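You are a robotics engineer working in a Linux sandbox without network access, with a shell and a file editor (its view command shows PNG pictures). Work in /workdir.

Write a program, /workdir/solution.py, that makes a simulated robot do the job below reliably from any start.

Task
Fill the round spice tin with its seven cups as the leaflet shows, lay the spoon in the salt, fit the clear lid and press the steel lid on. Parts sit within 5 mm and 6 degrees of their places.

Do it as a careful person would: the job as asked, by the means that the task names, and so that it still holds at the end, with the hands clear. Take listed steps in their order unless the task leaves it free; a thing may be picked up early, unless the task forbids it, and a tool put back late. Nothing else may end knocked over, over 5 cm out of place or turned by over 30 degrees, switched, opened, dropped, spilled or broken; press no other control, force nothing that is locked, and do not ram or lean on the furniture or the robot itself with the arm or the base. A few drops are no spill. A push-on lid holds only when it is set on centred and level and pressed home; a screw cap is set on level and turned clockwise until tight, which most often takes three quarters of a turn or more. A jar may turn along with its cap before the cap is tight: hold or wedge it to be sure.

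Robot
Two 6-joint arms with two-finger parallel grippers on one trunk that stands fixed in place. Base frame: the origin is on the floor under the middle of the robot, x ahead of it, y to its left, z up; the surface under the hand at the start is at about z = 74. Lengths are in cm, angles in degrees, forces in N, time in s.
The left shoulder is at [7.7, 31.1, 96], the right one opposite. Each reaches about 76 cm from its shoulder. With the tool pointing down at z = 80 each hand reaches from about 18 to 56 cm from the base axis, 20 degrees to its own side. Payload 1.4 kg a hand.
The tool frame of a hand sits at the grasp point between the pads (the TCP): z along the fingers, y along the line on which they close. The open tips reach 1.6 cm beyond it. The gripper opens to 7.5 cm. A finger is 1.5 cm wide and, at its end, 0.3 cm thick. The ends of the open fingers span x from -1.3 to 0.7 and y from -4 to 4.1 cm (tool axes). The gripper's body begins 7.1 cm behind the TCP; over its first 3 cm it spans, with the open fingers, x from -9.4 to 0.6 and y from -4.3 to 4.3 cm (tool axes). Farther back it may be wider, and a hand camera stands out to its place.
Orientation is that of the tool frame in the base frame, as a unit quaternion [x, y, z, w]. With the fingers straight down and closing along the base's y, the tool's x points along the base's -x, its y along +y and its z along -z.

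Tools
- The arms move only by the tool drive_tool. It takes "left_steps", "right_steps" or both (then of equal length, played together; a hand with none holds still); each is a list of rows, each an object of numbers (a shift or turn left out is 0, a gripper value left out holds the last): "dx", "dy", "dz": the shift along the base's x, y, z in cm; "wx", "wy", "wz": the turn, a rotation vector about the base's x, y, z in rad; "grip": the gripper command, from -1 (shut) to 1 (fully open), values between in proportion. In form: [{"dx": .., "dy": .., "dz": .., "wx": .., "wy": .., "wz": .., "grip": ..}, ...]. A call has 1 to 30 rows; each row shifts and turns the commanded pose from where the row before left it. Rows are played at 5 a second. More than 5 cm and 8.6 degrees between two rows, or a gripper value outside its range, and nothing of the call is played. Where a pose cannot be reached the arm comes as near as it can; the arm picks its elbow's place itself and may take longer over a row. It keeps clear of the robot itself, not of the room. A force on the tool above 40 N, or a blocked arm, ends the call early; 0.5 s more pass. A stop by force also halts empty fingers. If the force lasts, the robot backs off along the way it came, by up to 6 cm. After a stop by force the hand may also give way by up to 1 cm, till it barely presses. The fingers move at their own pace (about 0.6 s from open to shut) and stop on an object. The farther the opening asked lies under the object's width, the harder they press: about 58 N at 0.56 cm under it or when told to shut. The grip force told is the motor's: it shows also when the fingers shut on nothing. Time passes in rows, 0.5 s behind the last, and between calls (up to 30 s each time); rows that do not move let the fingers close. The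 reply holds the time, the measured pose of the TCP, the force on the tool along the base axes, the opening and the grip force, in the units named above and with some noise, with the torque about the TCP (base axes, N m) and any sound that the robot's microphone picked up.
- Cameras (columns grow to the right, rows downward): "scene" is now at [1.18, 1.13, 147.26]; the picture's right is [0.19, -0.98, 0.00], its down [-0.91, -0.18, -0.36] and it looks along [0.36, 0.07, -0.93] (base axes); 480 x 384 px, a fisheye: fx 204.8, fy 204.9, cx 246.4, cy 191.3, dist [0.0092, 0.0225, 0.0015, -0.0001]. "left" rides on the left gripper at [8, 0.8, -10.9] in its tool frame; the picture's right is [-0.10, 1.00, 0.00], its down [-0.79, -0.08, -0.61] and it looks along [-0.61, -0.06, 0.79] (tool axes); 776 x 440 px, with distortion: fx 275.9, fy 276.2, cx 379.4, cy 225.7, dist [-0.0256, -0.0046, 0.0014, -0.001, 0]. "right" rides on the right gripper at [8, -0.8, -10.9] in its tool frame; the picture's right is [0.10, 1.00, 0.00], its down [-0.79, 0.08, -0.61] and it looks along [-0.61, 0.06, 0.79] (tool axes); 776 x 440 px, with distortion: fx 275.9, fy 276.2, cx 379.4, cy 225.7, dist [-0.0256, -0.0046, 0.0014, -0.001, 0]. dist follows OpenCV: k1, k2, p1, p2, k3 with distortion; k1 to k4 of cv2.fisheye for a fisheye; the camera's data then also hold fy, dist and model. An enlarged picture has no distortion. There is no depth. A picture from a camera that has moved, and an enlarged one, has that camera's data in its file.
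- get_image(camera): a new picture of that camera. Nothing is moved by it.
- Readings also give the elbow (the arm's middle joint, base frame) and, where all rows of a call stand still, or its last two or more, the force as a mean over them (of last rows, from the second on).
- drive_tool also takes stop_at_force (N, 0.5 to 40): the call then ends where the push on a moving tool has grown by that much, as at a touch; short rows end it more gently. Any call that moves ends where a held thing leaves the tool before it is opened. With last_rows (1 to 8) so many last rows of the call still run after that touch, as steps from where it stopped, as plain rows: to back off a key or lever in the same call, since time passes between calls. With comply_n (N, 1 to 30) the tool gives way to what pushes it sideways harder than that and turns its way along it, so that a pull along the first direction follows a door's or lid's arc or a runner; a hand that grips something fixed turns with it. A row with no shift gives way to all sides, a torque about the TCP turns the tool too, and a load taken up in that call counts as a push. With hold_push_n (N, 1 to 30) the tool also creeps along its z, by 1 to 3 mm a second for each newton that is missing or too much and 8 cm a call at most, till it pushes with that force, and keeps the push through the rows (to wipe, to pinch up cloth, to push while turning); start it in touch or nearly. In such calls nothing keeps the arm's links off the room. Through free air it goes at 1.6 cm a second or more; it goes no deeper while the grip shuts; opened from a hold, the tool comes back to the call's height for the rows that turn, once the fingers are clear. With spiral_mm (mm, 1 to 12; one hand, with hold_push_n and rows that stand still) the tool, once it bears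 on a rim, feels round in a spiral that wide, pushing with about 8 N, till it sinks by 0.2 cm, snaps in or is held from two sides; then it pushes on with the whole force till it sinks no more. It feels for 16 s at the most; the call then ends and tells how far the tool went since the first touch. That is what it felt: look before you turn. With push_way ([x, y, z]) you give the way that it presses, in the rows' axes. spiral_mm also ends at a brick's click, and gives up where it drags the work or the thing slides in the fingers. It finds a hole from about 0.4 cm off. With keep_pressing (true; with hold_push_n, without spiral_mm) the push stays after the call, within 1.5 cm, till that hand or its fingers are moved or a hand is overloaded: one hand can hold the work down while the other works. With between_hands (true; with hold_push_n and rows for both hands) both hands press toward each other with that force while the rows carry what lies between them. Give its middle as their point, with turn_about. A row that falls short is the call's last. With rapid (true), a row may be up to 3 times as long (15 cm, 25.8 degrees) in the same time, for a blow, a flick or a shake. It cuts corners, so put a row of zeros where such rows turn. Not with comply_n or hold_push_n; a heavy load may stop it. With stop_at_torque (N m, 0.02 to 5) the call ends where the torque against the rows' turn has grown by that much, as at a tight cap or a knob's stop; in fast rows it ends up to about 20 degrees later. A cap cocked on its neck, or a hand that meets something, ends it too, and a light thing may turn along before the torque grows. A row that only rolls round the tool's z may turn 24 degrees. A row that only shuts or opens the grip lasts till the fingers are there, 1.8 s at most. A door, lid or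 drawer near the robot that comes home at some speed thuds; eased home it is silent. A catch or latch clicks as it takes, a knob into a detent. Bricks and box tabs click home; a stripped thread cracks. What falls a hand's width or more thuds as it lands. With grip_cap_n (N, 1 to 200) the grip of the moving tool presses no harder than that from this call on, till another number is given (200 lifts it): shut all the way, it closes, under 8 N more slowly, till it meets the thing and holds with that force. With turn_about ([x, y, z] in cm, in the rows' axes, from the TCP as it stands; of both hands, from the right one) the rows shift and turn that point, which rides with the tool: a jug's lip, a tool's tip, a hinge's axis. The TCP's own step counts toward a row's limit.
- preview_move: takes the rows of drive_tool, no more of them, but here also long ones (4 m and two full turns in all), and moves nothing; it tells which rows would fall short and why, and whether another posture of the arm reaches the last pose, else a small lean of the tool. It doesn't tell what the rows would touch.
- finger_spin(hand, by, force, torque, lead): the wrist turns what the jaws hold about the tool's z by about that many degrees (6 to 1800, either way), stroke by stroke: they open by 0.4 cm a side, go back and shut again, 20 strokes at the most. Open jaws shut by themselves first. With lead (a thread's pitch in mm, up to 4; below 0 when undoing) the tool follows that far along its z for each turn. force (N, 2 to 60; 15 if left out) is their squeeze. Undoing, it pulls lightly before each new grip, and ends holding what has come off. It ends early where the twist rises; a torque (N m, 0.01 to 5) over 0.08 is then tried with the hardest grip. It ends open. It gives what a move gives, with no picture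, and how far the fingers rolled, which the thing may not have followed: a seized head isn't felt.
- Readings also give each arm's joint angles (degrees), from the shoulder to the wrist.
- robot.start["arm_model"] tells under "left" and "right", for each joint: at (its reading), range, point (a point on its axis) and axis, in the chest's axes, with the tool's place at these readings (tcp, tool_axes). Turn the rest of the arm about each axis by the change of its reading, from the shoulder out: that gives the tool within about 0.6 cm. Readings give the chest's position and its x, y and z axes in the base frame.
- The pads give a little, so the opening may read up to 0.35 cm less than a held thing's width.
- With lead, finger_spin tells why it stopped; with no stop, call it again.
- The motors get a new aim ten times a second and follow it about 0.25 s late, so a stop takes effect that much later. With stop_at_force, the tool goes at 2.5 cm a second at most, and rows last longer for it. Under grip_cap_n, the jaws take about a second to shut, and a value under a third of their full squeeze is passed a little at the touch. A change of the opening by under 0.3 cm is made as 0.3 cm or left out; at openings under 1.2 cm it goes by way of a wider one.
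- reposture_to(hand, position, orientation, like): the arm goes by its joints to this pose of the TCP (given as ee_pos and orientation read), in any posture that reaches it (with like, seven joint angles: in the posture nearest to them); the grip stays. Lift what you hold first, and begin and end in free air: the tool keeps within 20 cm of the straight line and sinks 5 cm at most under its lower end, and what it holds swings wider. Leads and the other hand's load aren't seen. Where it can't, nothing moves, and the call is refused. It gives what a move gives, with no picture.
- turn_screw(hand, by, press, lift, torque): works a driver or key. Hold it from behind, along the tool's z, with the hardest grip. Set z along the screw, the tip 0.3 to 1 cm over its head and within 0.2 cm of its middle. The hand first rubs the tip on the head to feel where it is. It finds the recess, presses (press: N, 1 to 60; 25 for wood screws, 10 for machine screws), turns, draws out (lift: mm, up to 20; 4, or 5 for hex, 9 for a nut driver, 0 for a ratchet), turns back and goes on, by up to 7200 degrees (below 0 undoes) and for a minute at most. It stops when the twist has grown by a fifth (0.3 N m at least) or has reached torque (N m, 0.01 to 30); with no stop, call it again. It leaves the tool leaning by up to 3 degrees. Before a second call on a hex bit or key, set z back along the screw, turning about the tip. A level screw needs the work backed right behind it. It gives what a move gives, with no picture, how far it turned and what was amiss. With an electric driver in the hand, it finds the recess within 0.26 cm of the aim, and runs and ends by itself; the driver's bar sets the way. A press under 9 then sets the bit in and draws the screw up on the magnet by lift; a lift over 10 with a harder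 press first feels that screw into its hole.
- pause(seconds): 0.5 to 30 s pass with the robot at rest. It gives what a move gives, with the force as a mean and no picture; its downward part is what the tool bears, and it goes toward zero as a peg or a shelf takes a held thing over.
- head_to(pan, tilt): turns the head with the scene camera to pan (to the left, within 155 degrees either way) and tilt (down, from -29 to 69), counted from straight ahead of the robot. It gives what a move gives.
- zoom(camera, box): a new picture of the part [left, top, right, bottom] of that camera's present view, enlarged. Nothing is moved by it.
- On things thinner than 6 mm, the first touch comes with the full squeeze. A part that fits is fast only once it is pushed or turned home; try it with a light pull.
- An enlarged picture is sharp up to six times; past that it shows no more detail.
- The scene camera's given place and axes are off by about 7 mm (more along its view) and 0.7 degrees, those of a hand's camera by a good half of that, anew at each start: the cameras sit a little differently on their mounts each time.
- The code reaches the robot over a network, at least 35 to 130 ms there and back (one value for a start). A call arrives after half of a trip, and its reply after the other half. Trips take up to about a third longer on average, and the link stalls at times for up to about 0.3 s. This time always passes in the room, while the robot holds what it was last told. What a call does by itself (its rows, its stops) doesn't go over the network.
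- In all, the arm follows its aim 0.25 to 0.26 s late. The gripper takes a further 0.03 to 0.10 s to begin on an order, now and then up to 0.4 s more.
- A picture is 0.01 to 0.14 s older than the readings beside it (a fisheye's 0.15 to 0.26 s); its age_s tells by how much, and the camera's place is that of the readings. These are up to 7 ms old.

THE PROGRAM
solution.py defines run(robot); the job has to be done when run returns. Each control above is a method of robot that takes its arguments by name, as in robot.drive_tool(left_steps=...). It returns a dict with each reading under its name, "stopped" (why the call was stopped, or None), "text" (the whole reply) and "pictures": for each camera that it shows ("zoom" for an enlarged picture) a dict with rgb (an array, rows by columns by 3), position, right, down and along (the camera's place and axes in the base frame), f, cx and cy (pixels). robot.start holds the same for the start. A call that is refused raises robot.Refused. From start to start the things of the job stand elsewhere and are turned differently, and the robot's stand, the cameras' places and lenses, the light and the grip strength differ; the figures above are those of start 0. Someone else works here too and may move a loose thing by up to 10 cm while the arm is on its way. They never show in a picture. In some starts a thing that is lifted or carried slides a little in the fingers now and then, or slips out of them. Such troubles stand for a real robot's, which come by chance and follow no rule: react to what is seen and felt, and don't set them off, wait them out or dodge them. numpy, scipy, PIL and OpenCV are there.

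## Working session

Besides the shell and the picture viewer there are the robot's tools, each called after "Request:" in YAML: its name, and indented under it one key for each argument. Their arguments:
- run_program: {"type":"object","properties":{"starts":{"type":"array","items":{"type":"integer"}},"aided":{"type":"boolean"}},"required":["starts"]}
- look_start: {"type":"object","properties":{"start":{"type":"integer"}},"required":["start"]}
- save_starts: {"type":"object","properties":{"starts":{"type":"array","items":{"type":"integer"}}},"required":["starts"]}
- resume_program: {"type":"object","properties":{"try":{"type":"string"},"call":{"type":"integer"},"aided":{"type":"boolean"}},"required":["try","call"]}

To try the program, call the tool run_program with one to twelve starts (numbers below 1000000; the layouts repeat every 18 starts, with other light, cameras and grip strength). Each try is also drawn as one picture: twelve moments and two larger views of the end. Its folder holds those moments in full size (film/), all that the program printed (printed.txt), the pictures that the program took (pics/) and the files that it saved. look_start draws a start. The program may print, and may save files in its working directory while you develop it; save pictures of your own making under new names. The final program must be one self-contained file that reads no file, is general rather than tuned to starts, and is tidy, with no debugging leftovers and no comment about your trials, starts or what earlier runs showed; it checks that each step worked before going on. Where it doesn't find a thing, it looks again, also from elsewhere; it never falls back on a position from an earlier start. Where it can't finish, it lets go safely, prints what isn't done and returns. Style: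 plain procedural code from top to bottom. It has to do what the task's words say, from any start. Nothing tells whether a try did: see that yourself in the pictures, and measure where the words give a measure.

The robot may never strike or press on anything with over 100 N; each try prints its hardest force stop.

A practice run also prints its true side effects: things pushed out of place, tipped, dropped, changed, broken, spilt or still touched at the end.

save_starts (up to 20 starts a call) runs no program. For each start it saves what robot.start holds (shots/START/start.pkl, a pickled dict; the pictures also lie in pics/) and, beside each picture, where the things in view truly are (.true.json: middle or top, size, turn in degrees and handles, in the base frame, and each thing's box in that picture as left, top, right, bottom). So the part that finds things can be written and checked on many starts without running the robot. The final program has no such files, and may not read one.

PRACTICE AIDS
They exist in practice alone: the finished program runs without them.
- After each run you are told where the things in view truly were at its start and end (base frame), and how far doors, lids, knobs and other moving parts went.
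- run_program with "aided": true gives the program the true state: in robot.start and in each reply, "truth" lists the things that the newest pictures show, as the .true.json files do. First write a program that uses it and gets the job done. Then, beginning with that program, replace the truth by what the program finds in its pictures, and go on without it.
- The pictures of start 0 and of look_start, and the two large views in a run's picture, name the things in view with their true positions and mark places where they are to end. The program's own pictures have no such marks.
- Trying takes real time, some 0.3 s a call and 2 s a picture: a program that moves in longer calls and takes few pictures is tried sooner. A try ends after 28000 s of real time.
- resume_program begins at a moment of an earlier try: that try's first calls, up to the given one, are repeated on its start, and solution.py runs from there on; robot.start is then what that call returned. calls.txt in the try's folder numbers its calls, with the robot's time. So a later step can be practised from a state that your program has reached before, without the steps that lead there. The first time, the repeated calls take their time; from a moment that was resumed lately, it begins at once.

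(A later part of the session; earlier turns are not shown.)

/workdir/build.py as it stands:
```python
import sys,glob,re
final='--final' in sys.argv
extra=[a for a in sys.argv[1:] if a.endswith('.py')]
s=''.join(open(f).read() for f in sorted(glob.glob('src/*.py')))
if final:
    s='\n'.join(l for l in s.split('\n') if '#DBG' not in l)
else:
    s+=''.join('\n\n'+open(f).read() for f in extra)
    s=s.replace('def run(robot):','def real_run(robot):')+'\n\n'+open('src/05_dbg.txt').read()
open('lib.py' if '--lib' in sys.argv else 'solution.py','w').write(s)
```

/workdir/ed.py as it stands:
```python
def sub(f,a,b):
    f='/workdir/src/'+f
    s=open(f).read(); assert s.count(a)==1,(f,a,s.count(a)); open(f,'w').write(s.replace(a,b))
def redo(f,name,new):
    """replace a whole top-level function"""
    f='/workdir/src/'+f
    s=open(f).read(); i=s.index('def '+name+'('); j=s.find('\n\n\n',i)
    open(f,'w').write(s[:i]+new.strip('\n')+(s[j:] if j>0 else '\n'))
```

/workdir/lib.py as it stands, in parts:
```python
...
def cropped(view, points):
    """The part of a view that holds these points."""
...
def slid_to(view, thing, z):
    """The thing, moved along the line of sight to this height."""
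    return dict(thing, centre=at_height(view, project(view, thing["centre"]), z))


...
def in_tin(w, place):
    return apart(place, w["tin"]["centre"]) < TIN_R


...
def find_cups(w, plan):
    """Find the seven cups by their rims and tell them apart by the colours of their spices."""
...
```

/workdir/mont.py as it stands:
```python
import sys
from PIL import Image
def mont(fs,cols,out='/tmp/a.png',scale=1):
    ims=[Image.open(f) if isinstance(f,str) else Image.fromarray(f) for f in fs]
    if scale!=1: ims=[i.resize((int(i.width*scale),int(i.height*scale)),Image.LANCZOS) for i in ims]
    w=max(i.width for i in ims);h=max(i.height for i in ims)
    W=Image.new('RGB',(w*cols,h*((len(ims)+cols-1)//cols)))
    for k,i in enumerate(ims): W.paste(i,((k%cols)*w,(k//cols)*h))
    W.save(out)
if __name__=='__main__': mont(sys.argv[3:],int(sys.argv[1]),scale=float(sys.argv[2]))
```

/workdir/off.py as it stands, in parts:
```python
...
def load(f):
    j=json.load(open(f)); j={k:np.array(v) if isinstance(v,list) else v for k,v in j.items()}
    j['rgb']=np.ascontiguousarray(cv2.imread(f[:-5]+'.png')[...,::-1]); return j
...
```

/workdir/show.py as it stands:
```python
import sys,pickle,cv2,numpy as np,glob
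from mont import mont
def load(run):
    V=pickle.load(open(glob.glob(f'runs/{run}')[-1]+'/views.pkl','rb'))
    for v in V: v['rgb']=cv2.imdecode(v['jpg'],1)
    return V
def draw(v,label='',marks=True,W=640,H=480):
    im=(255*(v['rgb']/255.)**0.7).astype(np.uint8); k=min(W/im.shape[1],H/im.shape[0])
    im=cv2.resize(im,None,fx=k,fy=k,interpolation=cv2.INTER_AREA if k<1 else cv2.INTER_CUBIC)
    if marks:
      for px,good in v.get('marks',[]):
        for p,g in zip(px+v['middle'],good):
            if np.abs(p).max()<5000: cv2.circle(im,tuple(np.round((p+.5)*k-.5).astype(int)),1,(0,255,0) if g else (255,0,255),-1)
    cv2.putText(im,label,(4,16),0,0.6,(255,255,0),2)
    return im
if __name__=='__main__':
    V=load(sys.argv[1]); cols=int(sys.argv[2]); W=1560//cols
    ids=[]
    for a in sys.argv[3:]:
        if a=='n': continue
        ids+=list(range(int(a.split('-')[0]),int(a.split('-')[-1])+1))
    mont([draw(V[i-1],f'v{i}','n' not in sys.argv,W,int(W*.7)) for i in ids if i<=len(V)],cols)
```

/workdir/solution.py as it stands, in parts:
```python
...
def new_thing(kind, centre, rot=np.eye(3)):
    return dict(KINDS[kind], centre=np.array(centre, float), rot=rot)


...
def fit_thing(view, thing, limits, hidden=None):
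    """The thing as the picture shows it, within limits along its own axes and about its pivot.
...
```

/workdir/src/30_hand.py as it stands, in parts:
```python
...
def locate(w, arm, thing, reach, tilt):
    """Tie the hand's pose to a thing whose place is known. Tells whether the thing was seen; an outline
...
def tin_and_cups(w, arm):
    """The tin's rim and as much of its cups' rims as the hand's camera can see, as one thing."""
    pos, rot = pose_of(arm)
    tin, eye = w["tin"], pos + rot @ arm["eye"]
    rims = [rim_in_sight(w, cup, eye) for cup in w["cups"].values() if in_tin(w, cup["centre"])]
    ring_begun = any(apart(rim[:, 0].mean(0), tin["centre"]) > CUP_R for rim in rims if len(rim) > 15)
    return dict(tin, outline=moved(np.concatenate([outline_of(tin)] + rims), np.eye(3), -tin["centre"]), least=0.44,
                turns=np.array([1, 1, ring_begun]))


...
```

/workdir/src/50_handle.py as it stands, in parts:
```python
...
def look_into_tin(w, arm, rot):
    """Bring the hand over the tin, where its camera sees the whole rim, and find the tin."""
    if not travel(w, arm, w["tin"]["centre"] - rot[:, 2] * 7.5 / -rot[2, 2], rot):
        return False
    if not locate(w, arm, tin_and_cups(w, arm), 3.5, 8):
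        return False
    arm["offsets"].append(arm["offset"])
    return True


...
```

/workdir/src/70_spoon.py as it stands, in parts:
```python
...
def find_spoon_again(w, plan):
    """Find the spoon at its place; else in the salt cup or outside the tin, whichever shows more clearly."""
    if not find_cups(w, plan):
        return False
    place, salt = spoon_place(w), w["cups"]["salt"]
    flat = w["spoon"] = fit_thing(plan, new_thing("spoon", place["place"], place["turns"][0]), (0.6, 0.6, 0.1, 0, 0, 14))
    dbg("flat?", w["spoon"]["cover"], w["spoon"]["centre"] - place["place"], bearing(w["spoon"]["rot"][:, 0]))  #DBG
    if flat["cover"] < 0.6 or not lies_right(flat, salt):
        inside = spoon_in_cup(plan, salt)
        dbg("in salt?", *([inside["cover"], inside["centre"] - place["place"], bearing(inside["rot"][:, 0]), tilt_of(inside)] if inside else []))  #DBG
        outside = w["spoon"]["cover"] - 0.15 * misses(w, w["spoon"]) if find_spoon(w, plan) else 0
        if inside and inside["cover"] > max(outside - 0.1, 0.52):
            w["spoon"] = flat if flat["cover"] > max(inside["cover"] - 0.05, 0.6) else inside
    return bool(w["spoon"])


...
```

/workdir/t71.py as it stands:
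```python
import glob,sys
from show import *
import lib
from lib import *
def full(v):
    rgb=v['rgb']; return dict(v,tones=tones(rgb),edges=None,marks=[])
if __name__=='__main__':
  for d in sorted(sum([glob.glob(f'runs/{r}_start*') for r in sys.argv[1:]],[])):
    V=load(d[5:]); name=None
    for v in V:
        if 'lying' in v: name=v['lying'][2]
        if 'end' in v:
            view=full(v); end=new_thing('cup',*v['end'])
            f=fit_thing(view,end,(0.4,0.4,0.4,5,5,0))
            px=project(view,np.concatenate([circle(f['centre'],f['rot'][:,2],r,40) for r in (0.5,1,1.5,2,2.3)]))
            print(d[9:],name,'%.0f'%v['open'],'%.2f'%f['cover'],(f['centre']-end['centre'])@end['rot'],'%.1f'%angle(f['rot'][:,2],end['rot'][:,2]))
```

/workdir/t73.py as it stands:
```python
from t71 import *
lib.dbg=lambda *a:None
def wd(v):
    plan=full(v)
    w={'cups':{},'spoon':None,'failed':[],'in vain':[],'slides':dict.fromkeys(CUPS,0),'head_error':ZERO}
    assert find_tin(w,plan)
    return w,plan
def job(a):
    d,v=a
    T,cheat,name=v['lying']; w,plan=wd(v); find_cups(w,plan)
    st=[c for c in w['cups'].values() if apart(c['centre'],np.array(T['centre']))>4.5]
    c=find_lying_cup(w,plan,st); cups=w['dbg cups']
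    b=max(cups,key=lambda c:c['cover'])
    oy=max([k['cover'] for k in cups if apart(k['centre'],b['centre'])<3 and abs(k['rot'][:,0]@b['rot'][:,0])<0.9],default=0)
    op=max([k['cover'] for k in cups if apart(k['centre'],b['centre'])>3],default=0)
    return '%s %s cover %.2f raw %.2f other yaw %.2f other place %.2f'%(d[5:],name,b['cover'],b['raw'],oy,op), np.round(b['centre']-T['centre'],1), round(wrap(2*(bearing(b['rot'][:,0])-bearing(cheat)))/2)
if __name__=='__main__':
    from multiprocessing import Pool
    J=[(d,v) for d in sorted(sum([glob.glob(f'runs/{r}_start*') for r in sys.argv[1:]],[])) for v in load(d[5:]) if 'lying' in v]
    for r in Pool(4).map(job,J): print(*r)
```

```bash
cd /workdir && python3 - <<'EOF'
import glob,re,numpy as np
rows=[];ok=[]
for f in sorted(glob.glob('runs/0[56]*/log.txt')+glob.glob('runs/07[0-2]*/log.txt')):
    L=open(f).read().split('\n'); last=''
    for i,l in enumerate(L):
        if '====' in l: last=l.split('====')[1][:18]
        m=re.search(r'NOT SEEN (\S+) \[([^\]]*)\]',l)
        if m and 'spoon' not in last and 'lid' not in last:
            s=np.linalg.norm(list(map(float,m.group(2).split())))
            rows.append((float(m.group(1)),round(float(s),1)))
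        m=re.search(r'fix .*cover (\S+)',l)
        if m and 'cup' in last and float(m.group(1))>0: ok.append(float(m.group(1)))
print(sorted(rows)); print(len(ok),np.percentile(ok,[0,0.1,1,5,50]))
EOF
python3 show.py 082_start90141 3 59-62 74 77
```

```text
[(0.07, 0.5), (0.08, 0.3), (0.09, 1.3), (0.1, 0.6), (0.1, 0.9), (0.11, 0.8), (0.11, 1.1), (0.13, 1.0), (0.13, 2.9), (0.14, 0.9), (0.15, 0.6), (0.15, 0.9), (0.15, 1.2), (0.16, 1.0), (0.16, 1.3), (0.17, 0.5), (0.19, 4.5), (0.2, 2.4), (0.21, 0.9), (0.22, 2.6), (0.23, 2.2), (0.24, 1.2), (0.24, 4.4), (0.25, 3.0), (0.26, 2.3), (0.27, 4.3), (0.28, 2.0), (0.28, 2.2), (0.29, 2.6), (0.3, 2.8), (0.31, 1.7), (0.32, 2.4), (0.33, 1.2), (0.33, 1.4), (0.33, 3.2), (0.36, 1.4), (0.38, 5.1), (0.39, 2.4), (0.43, 0.1), (0.43, 0.3), (0.44, 0.1), (0.44, 0.1), (0.44, 0.2), (0.52, 1.2)]
4949 [0.44    0.44948 0.48    0.53    0.74   ]
```

View /tmp/a.png

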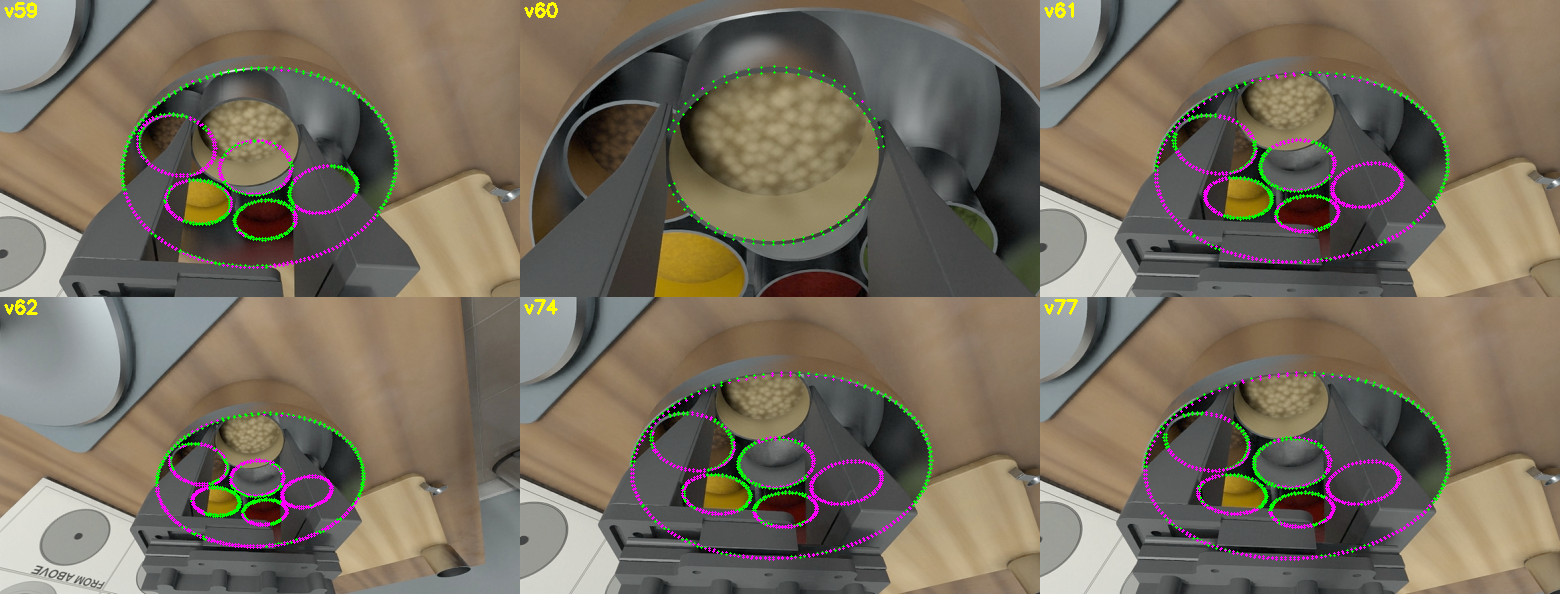

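```bash
cd /workdir && python3 - <<'EOF'
from ed import *
sub('30_hand.py','least=0.44,','least=0.4,')
sub('50_handle.py','if not locate(w, arm, tin_and_cups(w, arm), 3.5, 8):','if not locate(w, arm, dict(tin_and_cups(w, arm), least=0.44), 3.5, 8):')
sub('70_spoon.py','''    flat = w["spoon"] = fit_thing(plan, new_thing("spoon", place["place"], place["turns"][0]), (0.6, 0.6, 0.1, 0, 0, 14))
''','''    flat = fit_thing(plan, new_thing("spoon", place["place"], place["turns"][0]), (0.6, 0.6, 0.1, 0, 0, 14))
    w["spoon"] = flat
''')
EOF
python3 build.py --final; awk 'length>120' solution.py; wc -l solution.py; cp -r src old/src_v20; cp solution.py old/final_v7.py; python3 build.py
```

```text
1824 solution.py
```

Request:
run_program:
  starts: [90146,90147,90148,90149,90150,90151,90152,90153,90154,90155,90156,90157]

```text
start 90146: the program ran to its end; ended at 1220 s after 973 calls; force stops 0; side effects: none; picture: runs/083_start90146/film.png
truly, at the start (base frame, cm): round spice tin middle [53.5, -2.0, 77.4], turned -90.0 degrees; salt cup middle [50.0, 17.5, 76.8], turned -90.0 degrees; turmeric cup middle [41.0, 26.5, 76.8], turned -90.0 degrees; chilli cup middle [59.0, 35.5, 76.8], turned -90.0 degrees; fennel cup middle [59.0, 17.5, 76.8], turned -90.0 degrees; mustard cup middle [52.9, 43.3, 76.0], turned -12.0 degrees; coriander cup middle [41.3, 40.3, 76.8], turned -9.0 degrees; cumin cup middle [63.4, 27.3, 76.8], turned -18.0 degrees; little spice spoon middle [39.7, 12.4, 75.0], turned 157.0 degrees; clear inner lid middle [39.8, -49.3, 75.5], turned 8.0 degrees; spice tin lid middle [54.7, -24.9, 76.1], turned 91.0 degrees; square beech board middle [50.0, 26.5, 74.4], turned -90.0 degrees; grey drying mat middle [50.1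, -33.4, 74.2], turned -89.0 degrees
truly, at the end (base frame, cm): round spice tin middle [53.5, -2.0, 77.4], turned -90.0 degrees; salt cup middle [53.6, -2.0, 76.3], turned -110.0 degrees; turmeric cup middle [59.3, -1.9, 76.3], turned -85.0 degrees; chilli cup middle [56.4, 3.0, 76.3], turned -150.0 degrees; fennel cup middle [50.5, 2.9, 76.3], turned -134.0 degrees; mustard cup middle [47.8, -2.0, 76.3], turned -29.0 degrees; coriander cup middle [50.6, -6.9, 76.3], turned -56.0 degrees; cumin cup middle [56.3, -7.0, 76.3], turned -75.0 degrees; little spice spoon middle [53.7, -2.1, 76.9], turned -90.0 degrees; clear inner lid middle [53.6, -1.9, 79.3], turned 69.0 degrees; spice tin lid middle [53.5, -2.0, 81.4], turned 115.0 degrees
Done.

start 90147: the program ran to its end; ended at 309 s after 269 calls; force stops 0; side effects: none; picture: runs/083_start90147/film.png
truly, at the start (base frame, cm): round spice tin middle [43.5, -2.0, 77.4], turned -90.0 degrees; salt cup middle [40.0, 17.5, 76.8], turned -90.0 degrees; turmeric cup middle [29.5, 27.7, 76.8], turned 2.0 degrees; chilli cup middle [58.4, 36.9, 76.0], turned -141.0 degrees; fennel cup middle [49.0, 17.5, 76.8], turned -90.0 degrees; mustard cup middle [37.0, 41.7, 76.5], turned 172.0 degrees; coriander cup middle [27.6, 42.9, 76.4], turned -69.0 degrees; cumin cup middle [58.4, 24.2, 76.0], turned 138.0 degrees; little spice spoon middle [34.4, 17.5, 75.2], turned -90.0 degrees; clear inner lid middle [37.0, -45.9, 75.5], turned 67.0 degrees; spice tin lid middle [42.9, -24.3, 76.1], turned 86.0 degrees; grey drying mat middle [37.6, -32.5, 74.2], turned -94.0 degrees; square beech board middle [40.0, 26.5, 74.4], turned -90.0 degrees
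truly, at the end (base frame, cm): round spice tin middle [43.5, -2.0, 77.4], turned -90.0 degrees; salt cup middle [43.6, -2.1, 76.3], turned -110.0 degrees; turmeric cup middle [29.5, 27.7, 76.8], turned 2.0 degrees; chilli cup middle [60.4, 24.0, 79.7], turned -143.0 degrees; fennel cup middle [40.7, 3.0, 76.3], turned -135.0 degrees; mustard cup middle [37.0, 41.7, 76.5], turned 172.0 degrees; coriander cup middle [27.6, 42.9, 76.4], turned -69.0 degrees; cumin cup middle [60.4, 24.2, 76.0], turned 139.0 degrees; little spice spoon middle [34.4, 17.5, 75.2], turned -90.0 degrees; clear inner lid middle [37.0, -45.9, 75.5], turned 67.0 degrees; spice tin lid middle [42.9, -24.3, 76.1], turned 86.0 degrees; grey drying mat middle [37.6, -32.5, 74.2], turned -94.0 degrees; square beech board middle [40.0, 26.5, 74.4], turned -90.0 degrees
A move was cut short: stopped in row 8 (left hand): the held thing left the tool; the commanded pose is now the measured one
Not done: the cups in the tin, the spoon in the salt, the clear lid fitted, the steel lid pressed on

start 90148: the program ran to its end; ended at 1102 s after 855 calls; force stops 0; side effects: none; picture: runs/083_start90148/film.png
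truly, at the start (base frame, cm): round spice tin middle [43.5, -7.0, 77.4], turned -90.0 degrees; salt cup middle [25.2, 21.7, 76.6], turned 74.0 degrees; turmeric cup middle [49.9, 37.2, 76.5], turned -21.0 degrees; chilli cup middle [56.2, 28.6, 76.4], turned -114.0 degrees; fennel cup middle [49.0, 12.5, 76.8], turned -90.0 degrees; mustard cup middle [30.2, 32.1, 76.8], turned -147.0 degrees; coriander cup middle [38.8, 21.2, 76.8], turned 44.0 degrees; cumin cup middle [57.4, 14.9, 76.0], turned -79.0 degrees; little spice spoon middle [30.2, 6.4, 75.0], turned -117.0 degrees; clear inner lid middle [30.8, -51.6, 75.5], turned 17.0 degrees; spice tin lid middle [44.8, -28.9, 76.1], turned 94.0 degrees; square beech board middle [40.0, 21.5, 74.4], turned -90.0 degrees; grey drying mat middle [40.7, -37.7, 74.2], turned -86.0 degrees; spice tin leaflet middle [73.7, -8.1, 87.3], turned -90.0 degrees
truly, at the end (base frame, cm): round spice tin middle [43.5, -7.0, 77.4], turned -90.0 degrees; salt cup middle [43.5, -6.9, 76.3], turned -42.0 degrees; turmeric cup middle [49.4, -7.1, 76.3], turned -59.0 degrees; chilli cup middle [46.6, -2.1, 76.3], turned -78.0 degrees; fennel cup middle [40.7, -2.1, 76.3], turned -130.0 degrees; mustard cup middle [37.8, -7.0, 76.3], turned 134.0 degrees; coriander cup middle [40.7, -11.8, 76.3], turned 1.0 degrees; cumin cup middle [46.5, -12.1, 76.3], turned -152.0 degrees; little spice spoon middle [43.6, -7.0, 76.9], turned -91.0 degrees; clear inner lid middle [43.6, -6.9, 79.3], turned -173.0 degrees; spice tin lid middle [43.5, -7.0, 81.4], turned 124.0 degrees; grey drying mat middle [40.7, -37.7, 74.2], turned -86.0 degrees
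A move was cut short: stopped in row 21 (left hand): the held thing left the tool; the commanded pose is now the measured one
Done.

start 90149: the program ran to its end; ended at 1282 s after 988 calls; force stops 0; side effects: none; picture: runs/083_start90149/film.png
truly, at the start (base frame, cm): round spice tin middle [51.3, -13.2, 77.4], turned -85.0 degrees; salt cup middle [39.3, 0.8, 76.5], turned 168.0 degrees; turmeric cup middle [38.3, 19.4, 76.8], turned 0.0 degrees; chilli cup middle [65.0, 26.8, 76.6], turned -36.0 degrees; fennel cup middle [59.0, 7.5, 76.8], turned -90.0 degrees; mustard cup middle [39.8, 29.1, 76.8], turned 52.0 degrees; coriander cup middle [49.7, 20.9, 76.8], turned 39.0 degrees; cumin cup middle [66.2, 16.0, 76.4], turned 127.0 degrees; little spice spoon middle [50.5, 9.7, 75.2], turned -30.0 degrees; clear inner lid middle [52.4, -57.7, 75.5], turned -178.0 degrees; spice tin lid middle [57.1, -37.8, 76.1], turned 81.0 degrees; grey drying mat middle [51.0, -45.4, 74.2], turned -99.0 degrees; square beech board middle [50.0, 16.5, 74.4], turned -90.0 degrees
truly, at the end (base frame, cm): round spice tin middle [51.4, -13.2, 77.4], turned -85.0 degrees; salt cup middle [51.5, -13.2, 76.3], turned 130.0 degrees; turmeric cup middle [57.1, -13.3, 76.3], turned -67.0 degrees; chilli cup middle [54.4, -8.4, 76.3], turned -61.0 degrees; mustard cup middle [45.7, -13.3, 76.3], turned -8.0 degrees; little spice spoon middle [51.5, -13.3, 76.9], turned -90.0 degrees; clear inner lid middle [51.4, -13.3, 79.3], turned -173.0 degrees; spice tin lid middle [51.4, -13.2, 81.4], turned 111.0 degrees; grey drying mat middle [51.0, -45.4, 74.2], turned -99.0 degrees
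Done.

start 90150: the program ran to its end; ended at 1422 s after 1066 calls; force stops 0; side effects: none; picture: runs/083_start90150/film.png
truly, at the start (base frame, cm): round spice tin middle [51.7, -24.2, 77.4], turned -88.0 degrees; salt cup middle [50.0, -2.5, 76.8], turned -90.0 degrees; turmeric cup middle [41.0, 6.5, 76.8], turned -90.0 degrees; chilli cup middle [68.3, 16.8, 76.0], turned -66.0 degrees; fennel cup middle [59.0, -2.5, 76.8], turned -90.0 degrees; mustard cup middle [58.5, 4.7, 76.8], turned -100.0 degrees; coriander cup middle [51.9, 12.9, 76.8], turned -103.0 degrees; cumin cup middle [68.9, 7.4, 76.0], turned 161.0 degrees; little spice spoon middle [44.4, -8.1, 74.7], turned -1.0 degrees; clear inner lid middle [50.5, -69.1, 75.5], turned 147.0 degrees; spice tin lid middle [56.0, -46.8, 76.1], turned 178.0 degrees; square beech board middle [50.0, 6.5, 74.4], turned -90.0 degrees
truly, at the end (base frame, cm): round spice tin middle [51.7, -24.2, 77.4], turned -88.0 degrees; salt cup middle [51.8, -24.1, 76.3], turned -116.0 degrees; turmeric cup middle [57.6, -24.2, 76.3], turned -150.0 degrees; fennel cup middle [49.0, -19.2, 76.3], turned -25.0 degrees; mustard cup middle [46.0, -24.3, 76.3], turned -161.0 degrees; coriander cup middle [48.8, -29.2, 76.3], turned -170.0 degrees; little spice spoon middle [51.9, -24.2, 76.9], turned -90.0 degrees; spice tin lid middle [51.7, -24.2, 81.4], turned -156.0 degrees; grey drying mat middle [52.6, -58.9, 74.2], turned -94.0 degrees
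A move was cut short: stopped in row 23 (left hand): the held thing left the tool; the commanded pose is now the measured one
A move was cut short: stopped in row 2 (right hand): the held thing left the tool; the commanded pose is now the measured one
A move was cut short: stopped in row 5 (right hand): the held thing left the tool; the commanded pose is now the measured one
Done.

start 90151: the program ran to its end; ended at 1257 s after 1001 calls; force stops 0; side effects: none; picture: runs/083_start90151/film.png
truly, at the start (base frame, cm): round spice tin middle [50.5, -23.7, 77.4], turned -90.0 degrees; salt cup middle [49.9, -0.6, 76.8], turned -90.0 degrees; turmeric cup middle [38.6, 10.6, 76.8], turned -172.0 degrees; chilli cup middle [70.3, 12.7, 76.0], turned -151.0 degrees; fennel cup middle [63.2, 1.5, 76.8], turned -180.0 degrees; mustard cup middle [38.2, 21.0, 76.8], turned -169.0 degrees; coriander cup middle [50.4, 12.9, 76.8], turned -56.0 degrees; cumin cup middle [58.9, 8.4, 76.8], turned -90.0 degrees; little spice spoon middle [43.1, -4.7, 75.2], turned -128.0 degrees; clear inner lid middle [41.9, -71.8, 75.5], turned 173.0 degrees; spice tin lid middle [53.1, -49.2, 76.1], turned 21.0 degrees; grey drying mat middle [52.5, -56.7, 74.2], turned -92.0 degrees; square beech board middle [49.9, 8.4, 74.4], turned -90.0 degrees
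truly, at the end (base frame, cm): round spice tin middle [50.6, -23.7, 77.4], turned -90.0 degrees; salt cup middle [50.6, -23.8, 76.3], turned -115.0 degrees; turmeric cup middle [56.2, -23.9, 76.3], turned 124.0 degrees; fennel cup middle [47.6, -18.9, 76.3], turned 94.0 degrees; mustard cup middle [44.8, -23.8, 76.3], turned 106.0 degrees; coriander cup middle [47.8, -28.7, 76.3], turned 10.0 degrees; cumin cup middle [53.4, -28.8, 76.3], turned 125.0 degrees; little spice spoon middle [50.7, -24.0, 76.9], turned -92.0 degrees; spice tin lid middle [50.6, -23.7, 81.4], turned 51.0 degrees
Done.

start 90152: the program ran to its end; ended at 1098 s after 907 calls; force stops 0; side effects: none; picture: runs/083_start90152/film.png
truly, at the start (base frame, cm): round spice tin middle [42.0, -10.3, 77.4], turned -91.0 degrees; salt cup middle [40.0, 12.5, 76.8], turned -90.0 degrees; turmeric cup middle [28.5, 21.2, 76.8], turned 93.0 degrees; chilli cup middle [58.5, 21.7, 76.0], turned -122.0 degrees; fennel cup middle [49.0, 12.5, 76.8], turned -90.0 degrees; mustard cup middle [37.6, 22.9, 76.8], turned 61.0 degrees; coriander cup middle [46.5, 30.6, 76.8], turned -142.0 degrees; cumin cup middle [49.0, 21.5, 76.8], turned -90.0 degrees; little spice spoon middle [30.2, 11.2, 75.2], turned -76.0 degrees; clear inner lid middle [30.6, -53.3, 75.5], turned 88.0 degrees; spice tin lid middle [46.0, -32.2, 76.1], turned 92.0 degrees; square beech board middle [40.0, 21.5, 74.4], turned -90.0 degrees; grey drying mat middle [41.4, -40.9, 74.2], turned -88.0 degrees
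truly, at the end (base frame, cm): round spice tin middle [42.0, -10.3, 77.4], turned -91.0 degrees; salt cup middle [42.1, -10.4, 76.3], turned -114.0 degrees; turmeric cup middle [47.8, -10.3, 76.3], turned 171.0 degrees; chilli cup middle [44.9, -5.2, 76.3], turned -79.0 degrees; fennel cup middle [39.2, -5.3, 76.3], turned -40.0 degrees; mustard cup middle [36.4, -10.4, 76.3], turned 80.0 degrees; coriander cup middle [39.2, -15.3, 76.3], turned 117.0 degrees; cumin cup middle [44.9, -15.4, 76.3], turned -148.0 degrees; little spice spoon middle [42.0, -10.5, 76.9], turned -90.0 degrees; clear inner lid middle [42.1, -10.4, 79.3], turned -118.0 degrees; spice tin lid middle [42.0, -10.3, 81.4], turned 32.0 degrees; grey drying mat middle [41.4, -40.9, 74.2], turned -88.0 degrees
A move was cut short: stopped in row 3 (left hand): the held thing left the tool; the commanded pose is now the measured one
Done.

start 90153: the program ran to its end; ended at 1364 s after 1031 calls; force stops 0; side effects: none; picture: runs/083_start90153/film.png
truly, at the start (base frame, cm): round spice tin middle [48.5, -7.0, 77.4], turned -90.0 degrees; salt cup middle [40.9, 6.8, 76.7], turned -108.0 degrees; turmeric cup middle [36.0, 21.5, 76.8], turned -90.0 degrees; chilli cup middle [54.2, 27.2, 76.8], turned -143.0 degrees; fennel cup middle [61.6, 14.1, 76.3], turned 88.0 degrees; mustard cup middle [33.2, 37.5, 76.4], turned -119.0 degrees; coriander cup middle [51.1, 37.5, 76.4], turned 55.0 degrees; cumin cup middle [64.9, 25.6, 76.0], turned -87.0 degrees; little spice spoon middle [31.0, 15.2, 74.9], turned 48.0 degrees; clear inner lid middle [40.9, -55.5, 75.5], turned -106.0 degrees; spice tin lid middle [43.2, -30.8, 76.1], turned -147.0 degrees; square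 beech board middle [45.0, 21.5, 74.4], turned -90.0 degrees; grey drying mat middle [45.0, -38.1, 74.2], turned -90.0 degrees
truly, at the end (base frame, cm): round spice tin middle [48.5, -7.0, 77.4], turned -90.0 degrees; salt cup middle [48.5, -6.9, 76.3], turned 153.0 degrees; turmeric cup middle [54.4, -7.0, 76.3], turned -164.0 degrees; chilli cup middle [51.4, -2.1, 76.3], turned -161.0 degrees; fennel cup middle [45.8, -1.9, 76.3], turned 129.0 degrees; mustard cup middle [42.8, -7.1, 76.3], turned 125.0 degrees; coriander cup middle [45.7, -11.9, 76.3], turned 0.0 degrees; cumin cup middle [51.4, -11.8, 76.3], turned -54.0 degrees; little spice spoon middle [48.4, -7.0, 76.9], turned -89.0 degrees; clear inner lid middle [48.6, -6.9, 79.3], turned -83.0 degrees; spice tin lid middle [48.5, -7.0, 81.4], turned -117.0 degrees; grey drying mat middle [45.0, -38.1, 74.2], turned -90.0 degrees
Done.

start 90154: the program ran to its end; ended at 1256 s after 953 calls; force stops 0; side effects: none; picture: runs/083_start90154/film.png
truly, at the start (base frame, cm): round spice tin middle [35.4, -14.4, 77.4], turned -83.0 degrees; salt cup middle [32.6, 1.7, 76.6], turned -6.0 degrees; turmeric cup middle [23.1, 15.4, 76.8], turned 154.0 degrees; chilli cup middle [44.0, 25.5, 76.8], turned -90.0 degrees; fennel cup middle [44.0, 7.5, 76.8], turned -90.0 degrees; mustard cup middle [25.4, 29.8, 76.8], turned -132.0 degrees; coriander cup middle [34.1, 23.0, 76.8], turned 94.0 degrees; cumin cup middle [44.0, 16.5, 76.8], turned -90.0 degrees; little spice spoon middle [20.1, 3.9, 75.0], turned 152.0 degrees; clear inner lid middle [28.7, -58.4, 75.5], turned 85.0 degrees; spice tin lid middle [41.6, -40.2, 76.1], turned 82.0 degrees; square beech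 board middle [35.0, 16.5, 74.4], turned -90.0 degrees; spice tin leaflet middle [69.3, -15.4, 87.3], turned -96.0 degrees; grey drying mat middle [35.7, -47.9, 74.2], turned -98.0 degrees
truly, at the end (base frame, cm): round spice tin middle [35.5, -14.4, 77.4], turned -83.0 degrees; salt cup middle [35.5, -14.4, 76.3], turned -113.0 degrees; turmeric cup middle [41.4, -14.5, 76.3], turned -6.0 degrees; chilli cup middle [38.4, -9.4, 76.3], turned -54.0 degrees; fennel cup middle [32.7, -9.3, 76.3], turned -16.0 degrees; mustard cup middle [29.7, -14.5, 76.3], turned -54.0 degrees; coriander cup middle [32.7, -19.3, 76.3], turned 75.0 degrees; cumin cup middle [38.2, -19.3, 76.3], turned -144.0 degrees; little spice spoon middle [35.4, -14.5, 76.9], turned -90.0 degrees; clear inner lid middle [35.6, -14.3, 79.3], turned 167.0 degrees; spice tin lid middle [35.5, -14.4, 81.4], turned 152.0 degrees; grey drying mat middle [35.7, -47.9, 74.2], turned -98.0 degrees
A move was cut short: stopped in row 7 (left hand): the held thing left the tool; the commanded pose is now the measured one
Done.

start 90155: the program ran to its end; ended at 1050 s after 851 calls; force stops 0; side effects: none; picture: runs/083_start90155/film.png
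truly, at the start (base frame, cm): round spice tin middle [42.2, -7.8, 77.4], turned -90.0 degrees; salt cup middle [45.1, 13.9, 76.8], turned 178.0 degrees; turmeric cup middle [30.4, 37.1, 76.5], turned 118.0 degrees; chilli cup middle [55.4, 28.9, 76.5], turned 22.0 degrees; fennel cup middle [59.2, 17.0, 76.0], turned -157.0 degrees; mustard cup middle [44.2, 38.4, 76.0], turned 91.0 degrees; coriander cup middle [31.3, 20.5, 76.8], turned -26.0 degrees; cumin cup middle [49.0, 21.5, 76.8], turned -90.0 degrees; little spice spoon middle [32.8, 11.5, 75.2], turned -128.0 degrees; clear inner lid middle [41.3, -52.6, 75.5], turned 168.0 degrees; spice tin lid middle [46.3, -30.5, 76.1], turned 93.0 degrees; square beech board middle [40.0, 21.5, 74.4], turned -90.0 degrees; grey drying mat middle [42.0, -39.3, 74.2], turned -87.0 degrees
truly, at the end (base frame, cm): round spice tin middle [42.2, -7.7, 77.4], turned -90.0 degrees; salt cup middle [42.3, -7.9, 76.3], turned 155.0 degrees; turmeric cup middle [47.9, -7.8, 76.3], turned 30.0 degrees; chilli cup middle [45.2, -2.7, 76.3], turned 53.0 degrees; fennel cup middle [39.5, -2.9, 76.3], turned 138.0 degrees; mustard cup middle [36.6, -7.7, 76.3], turned 76.0 degrees; coriander cup middle [39.5, -12.7, 76.3], turned -62.0 degrees; cumin cup middle [45.2, -12.9, 76.3], turned -155.0 degrees; little spice spoon middle [42.3, -7.9, 76.9], turned -90.0 degrees; clear inner lid middle [42.3, -7.7, 79.3], turned -2.0 degrees; spice tin lid middle [42.2, -7.7, 81.4], turned 28.0 degrees; grey drying mat middle [42.0, -39.3, 74.2], turned -87.0 degrees
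A move was cut short: stopped in row 2 (left hand): the held thing left the tool; the commanded pose is now the measured one
Done.

start 90156: the program ran to its end; ended at 1046 s after 799 calls; force stops 0; side effects: none; picture: runs/083_start90156/film.png
truly, at the start (base frame, cm): round spice tin middle [37.9, -24.8, 77.4], turned -89.0 degrees; salt cup middle [35.0, -2.5, 76.8], turned -90.0 degrees; turmeric cup middle [27.9, 5.0, 76.8], turned 104.0 degrees; chilli cup middle [44.0, 15.5, 76.8], turned -90.0 degrees; fennel cup middle [44.0, -2.5, 76.8], turned -90.0 degrees; mustard cup middle [27.4, 16.0, 76.8], turned -94.0 degrees; coriander cup middle [35.9, 22.4, 76.4], turned -13.0 degrees; cumin cup middle [48.7, 7.0, 76.8], turned -34.0 degrees; little spice spoon middle [21.7, -8.1, 74.5], turned 162.0 degrees; clear inner lid middle [36.4, -68.9, 75.5], turned -113.0 degrees; spice tin lid middle [42.0, -46.5, 76.1], turned 90.0 degrees; grey drying mat middle [37.2, -55.0, 74.2], turned -90.0 degrees; square beech board middle [35.0, 6.5, 74.4], turned -90.0 degrees; spice tin leaflet middle [69.3, -25.3, 87.3], turned -83.0 degrees
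truly, at the end (base frame, cm): round spice tin middle [38.0, -24.8, 77.4], turned -89.0 degrees; salt cup middle [38.1, -24.8, 76.3], turned -125.0 degrees; turmeric cup middle [43.8, -24.8, 76.3], turned 22.0 degrees; chilli cup middle [41.1, -19.8, 76.3], turned -90.0 degrees; fennel cup middle [35.1, -19.8, 76.3], turned -140.0 degrees; mustard cup middle [32.3, -24.7, 76.3], turned -165.0 degrees; coriander cup middle [35.1, -29.7, 76.3], turned -41.0 degrees; cumin cup middle [40.8, -29.7, 76.3], turned -139.0 degrees; little spice spoon middle [38.1, -24.9, 76.9], turned -91.0 degrees; spice tin lid middle [38.0, -24.8, 81.4], turned 125.0 degrees; grey drying mat middle [37.2, -55.0, 74.2], turned -90.0 degrees
Done.

start 90157: the program ran to its end; ended at 1401 s after 1067 calls; force stops 0; side effects: none; picture: runs/083_start90157/film.png
truly, at the start (base frame, cm): round spice tin middle [53.5, -12.0, 77.4], turned -90.0 degrees; salt cup middle [57.2, 10.1, 76.8], turned -67.0 degrees; turmeric cup middle [45.0, 15.7, 76.8], turned -109.0 degrees; chilli cup middle [58.7, 21.1, 76.8], turned 94.0 degrees; fennel cup middle [66.6, 14.3, 76.3], turned -4.0 degrees; mustard cup middle [38.7, 24.7, 76.8], turned 64.0 degrees; coriander cup middle [49.5, 32.7, 76.4], turned 10.0 degrees; cumin cup middle [69.8, 24.5, 76.0], turned -133.0 degrees; little spice spoon middle [41.0, 2.3, 74.8], turned 41.0 degrees; clear inner lid middle [41.5, -59.7, 75.5], turned -74.0 degrees; spice tin lid middle [54.0, -32.4, 76.1], turned -91.0 degrees; square beech board middle [50.0, 16.5, 74.4], turned -90.0 degrees; grey drying mat middle [52.2, -43.2, 74.2], turned -92.0 degrees
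truly, at the end (base frame, cm): round spice tin middle [53.5, -12.0, 77.4], turned -90.0 degrees; salt cup middle [53.7, -12.0, 76.3], turned -105.0 degrees; turmeric cup middle [59.3, -12.1, 76.3], turned -170.0 degrees; mustard cup middle [47.8, -12.0, 76.3], turned -7.0 degrees; coriander cup middle [50.7, -17.0, 76.3], turned -21.0 degrees; little spice spoon middle [53.8, -12.0, 76.9], turned -88.0 degrees; spice tin lid middle [53.5, -12.0, 81.4], turned -71.0 degrees
Done.
```

```bash
cd /workdir && tail -14 runs/083_start90147/log.txt | cut -c1-170; grep -n "30[0-9].[0-9] s\|29[0-9].[0-9] s" runs/083_start90147/calls.txt | grep -v zoom; cat > t79.py <<'EOF'
from t73 import *
V=load('083_start90147'); v=V[-3]
w,plan=wd(v); find_cups(w,plan)
for n,c in w['cups'].items():
    if in_tin(w,c['centre']): continue
    z0=c['centre'][2]
    print(n,c['centre'],['%.2f'%fit_thing(plan,slid_to(plan,new_thing('cup',c['centre']),z0+dz),(0.5,0.5,0.1,15,15,0))['cover'] for dz in (-2,-1,0,1,2,3,4,5,6)])
v2=cropped(plan,np.array([[20,-15,77],[75,50,77.]]))
cv2.imwrite('/tmp/a.png',draw(v2,'',False,1300,900)[...,::-1])
EOF
python3 t79.py
```

```text
 291.6 v53     standing 0.72 0.70 4 [-2.84  4.99 -2.5 ]
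 291.6 v53  lying? 7
 291.6 v53  SURVEY FAILED
 291.6 v54  cups [0.06 0.01 1.57 0.05 0.43 0.18 0.15] [2 0 5 1 6 4 3] [0.64 0.69 0.49 0.83 0.61 0.7  0.69] [ 0.06  0.02 -0.02]
 291.6 v54     standing 0.64 0.61 3 [ 0.12 -0.14 -2.5 ]
 291.6 v54     standing 0.69 0.68 5 [-2.79  5.   -2.5 ]
 291.6 v54  lying? 8
 291.6 v54  SURVEY FAILED
 291.6 v55  cups [0.05 0.06 1.59 0.04 0.5  0.15 0.16] [1 2 5 0 6 4 3] [0.62 0.7  0.45 0.82 0.49 0.81 0.7 ] [ 0.05  0.03 -0.  ]
 291.6 v55     standing 0.62 0.62 2 [ 0.1  -0.15 -2.5 ]
 291.6 v55     standing 0.70 0.68 4 [-2.81  4.99 -2.5 ]
 291.6 v55  lying? 7
 291.6 v55  SURVEY FAILED
 291.6 v55  END mem 390 cpu 56.84
235:235 290.0 s drive_tool
236:236 291.6 s drive_tool
237:237 292.8 s head_to
238:238 293.8 s pause
239:239 293.9 s get_image
248:248 299.8 s head_to
249:249 300.9 s pause
250:250 300.9 s get_image
259:259 307.2 s head_to
260:260 308.3 s pause
261:261 308.3 s get_image
turmeric [30.05 26.69 78.8 ] ['0.82', '0.83', '0.78', '0.72', '0.73', '0.70', '0.67', '0.63', '0.62']
cumin [61.37 23.59 78.  ] ['0.59', '0.57', '0.57', '0.55', '0.57', '0.58', '0.61', '0.52', '0.56']
coriander [28.19 42.06 78.4 ] ['0.82', '0.84', '0.80', '0.80', '0.77', '0.74', '0.67', '0.68', '0.67']
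mustard [37.52 41.22 78.4 ] ['0.72', '0.71', '0.71', '0.70', '0.64', '0.57', '0.57', '0.55', '0.51']
```

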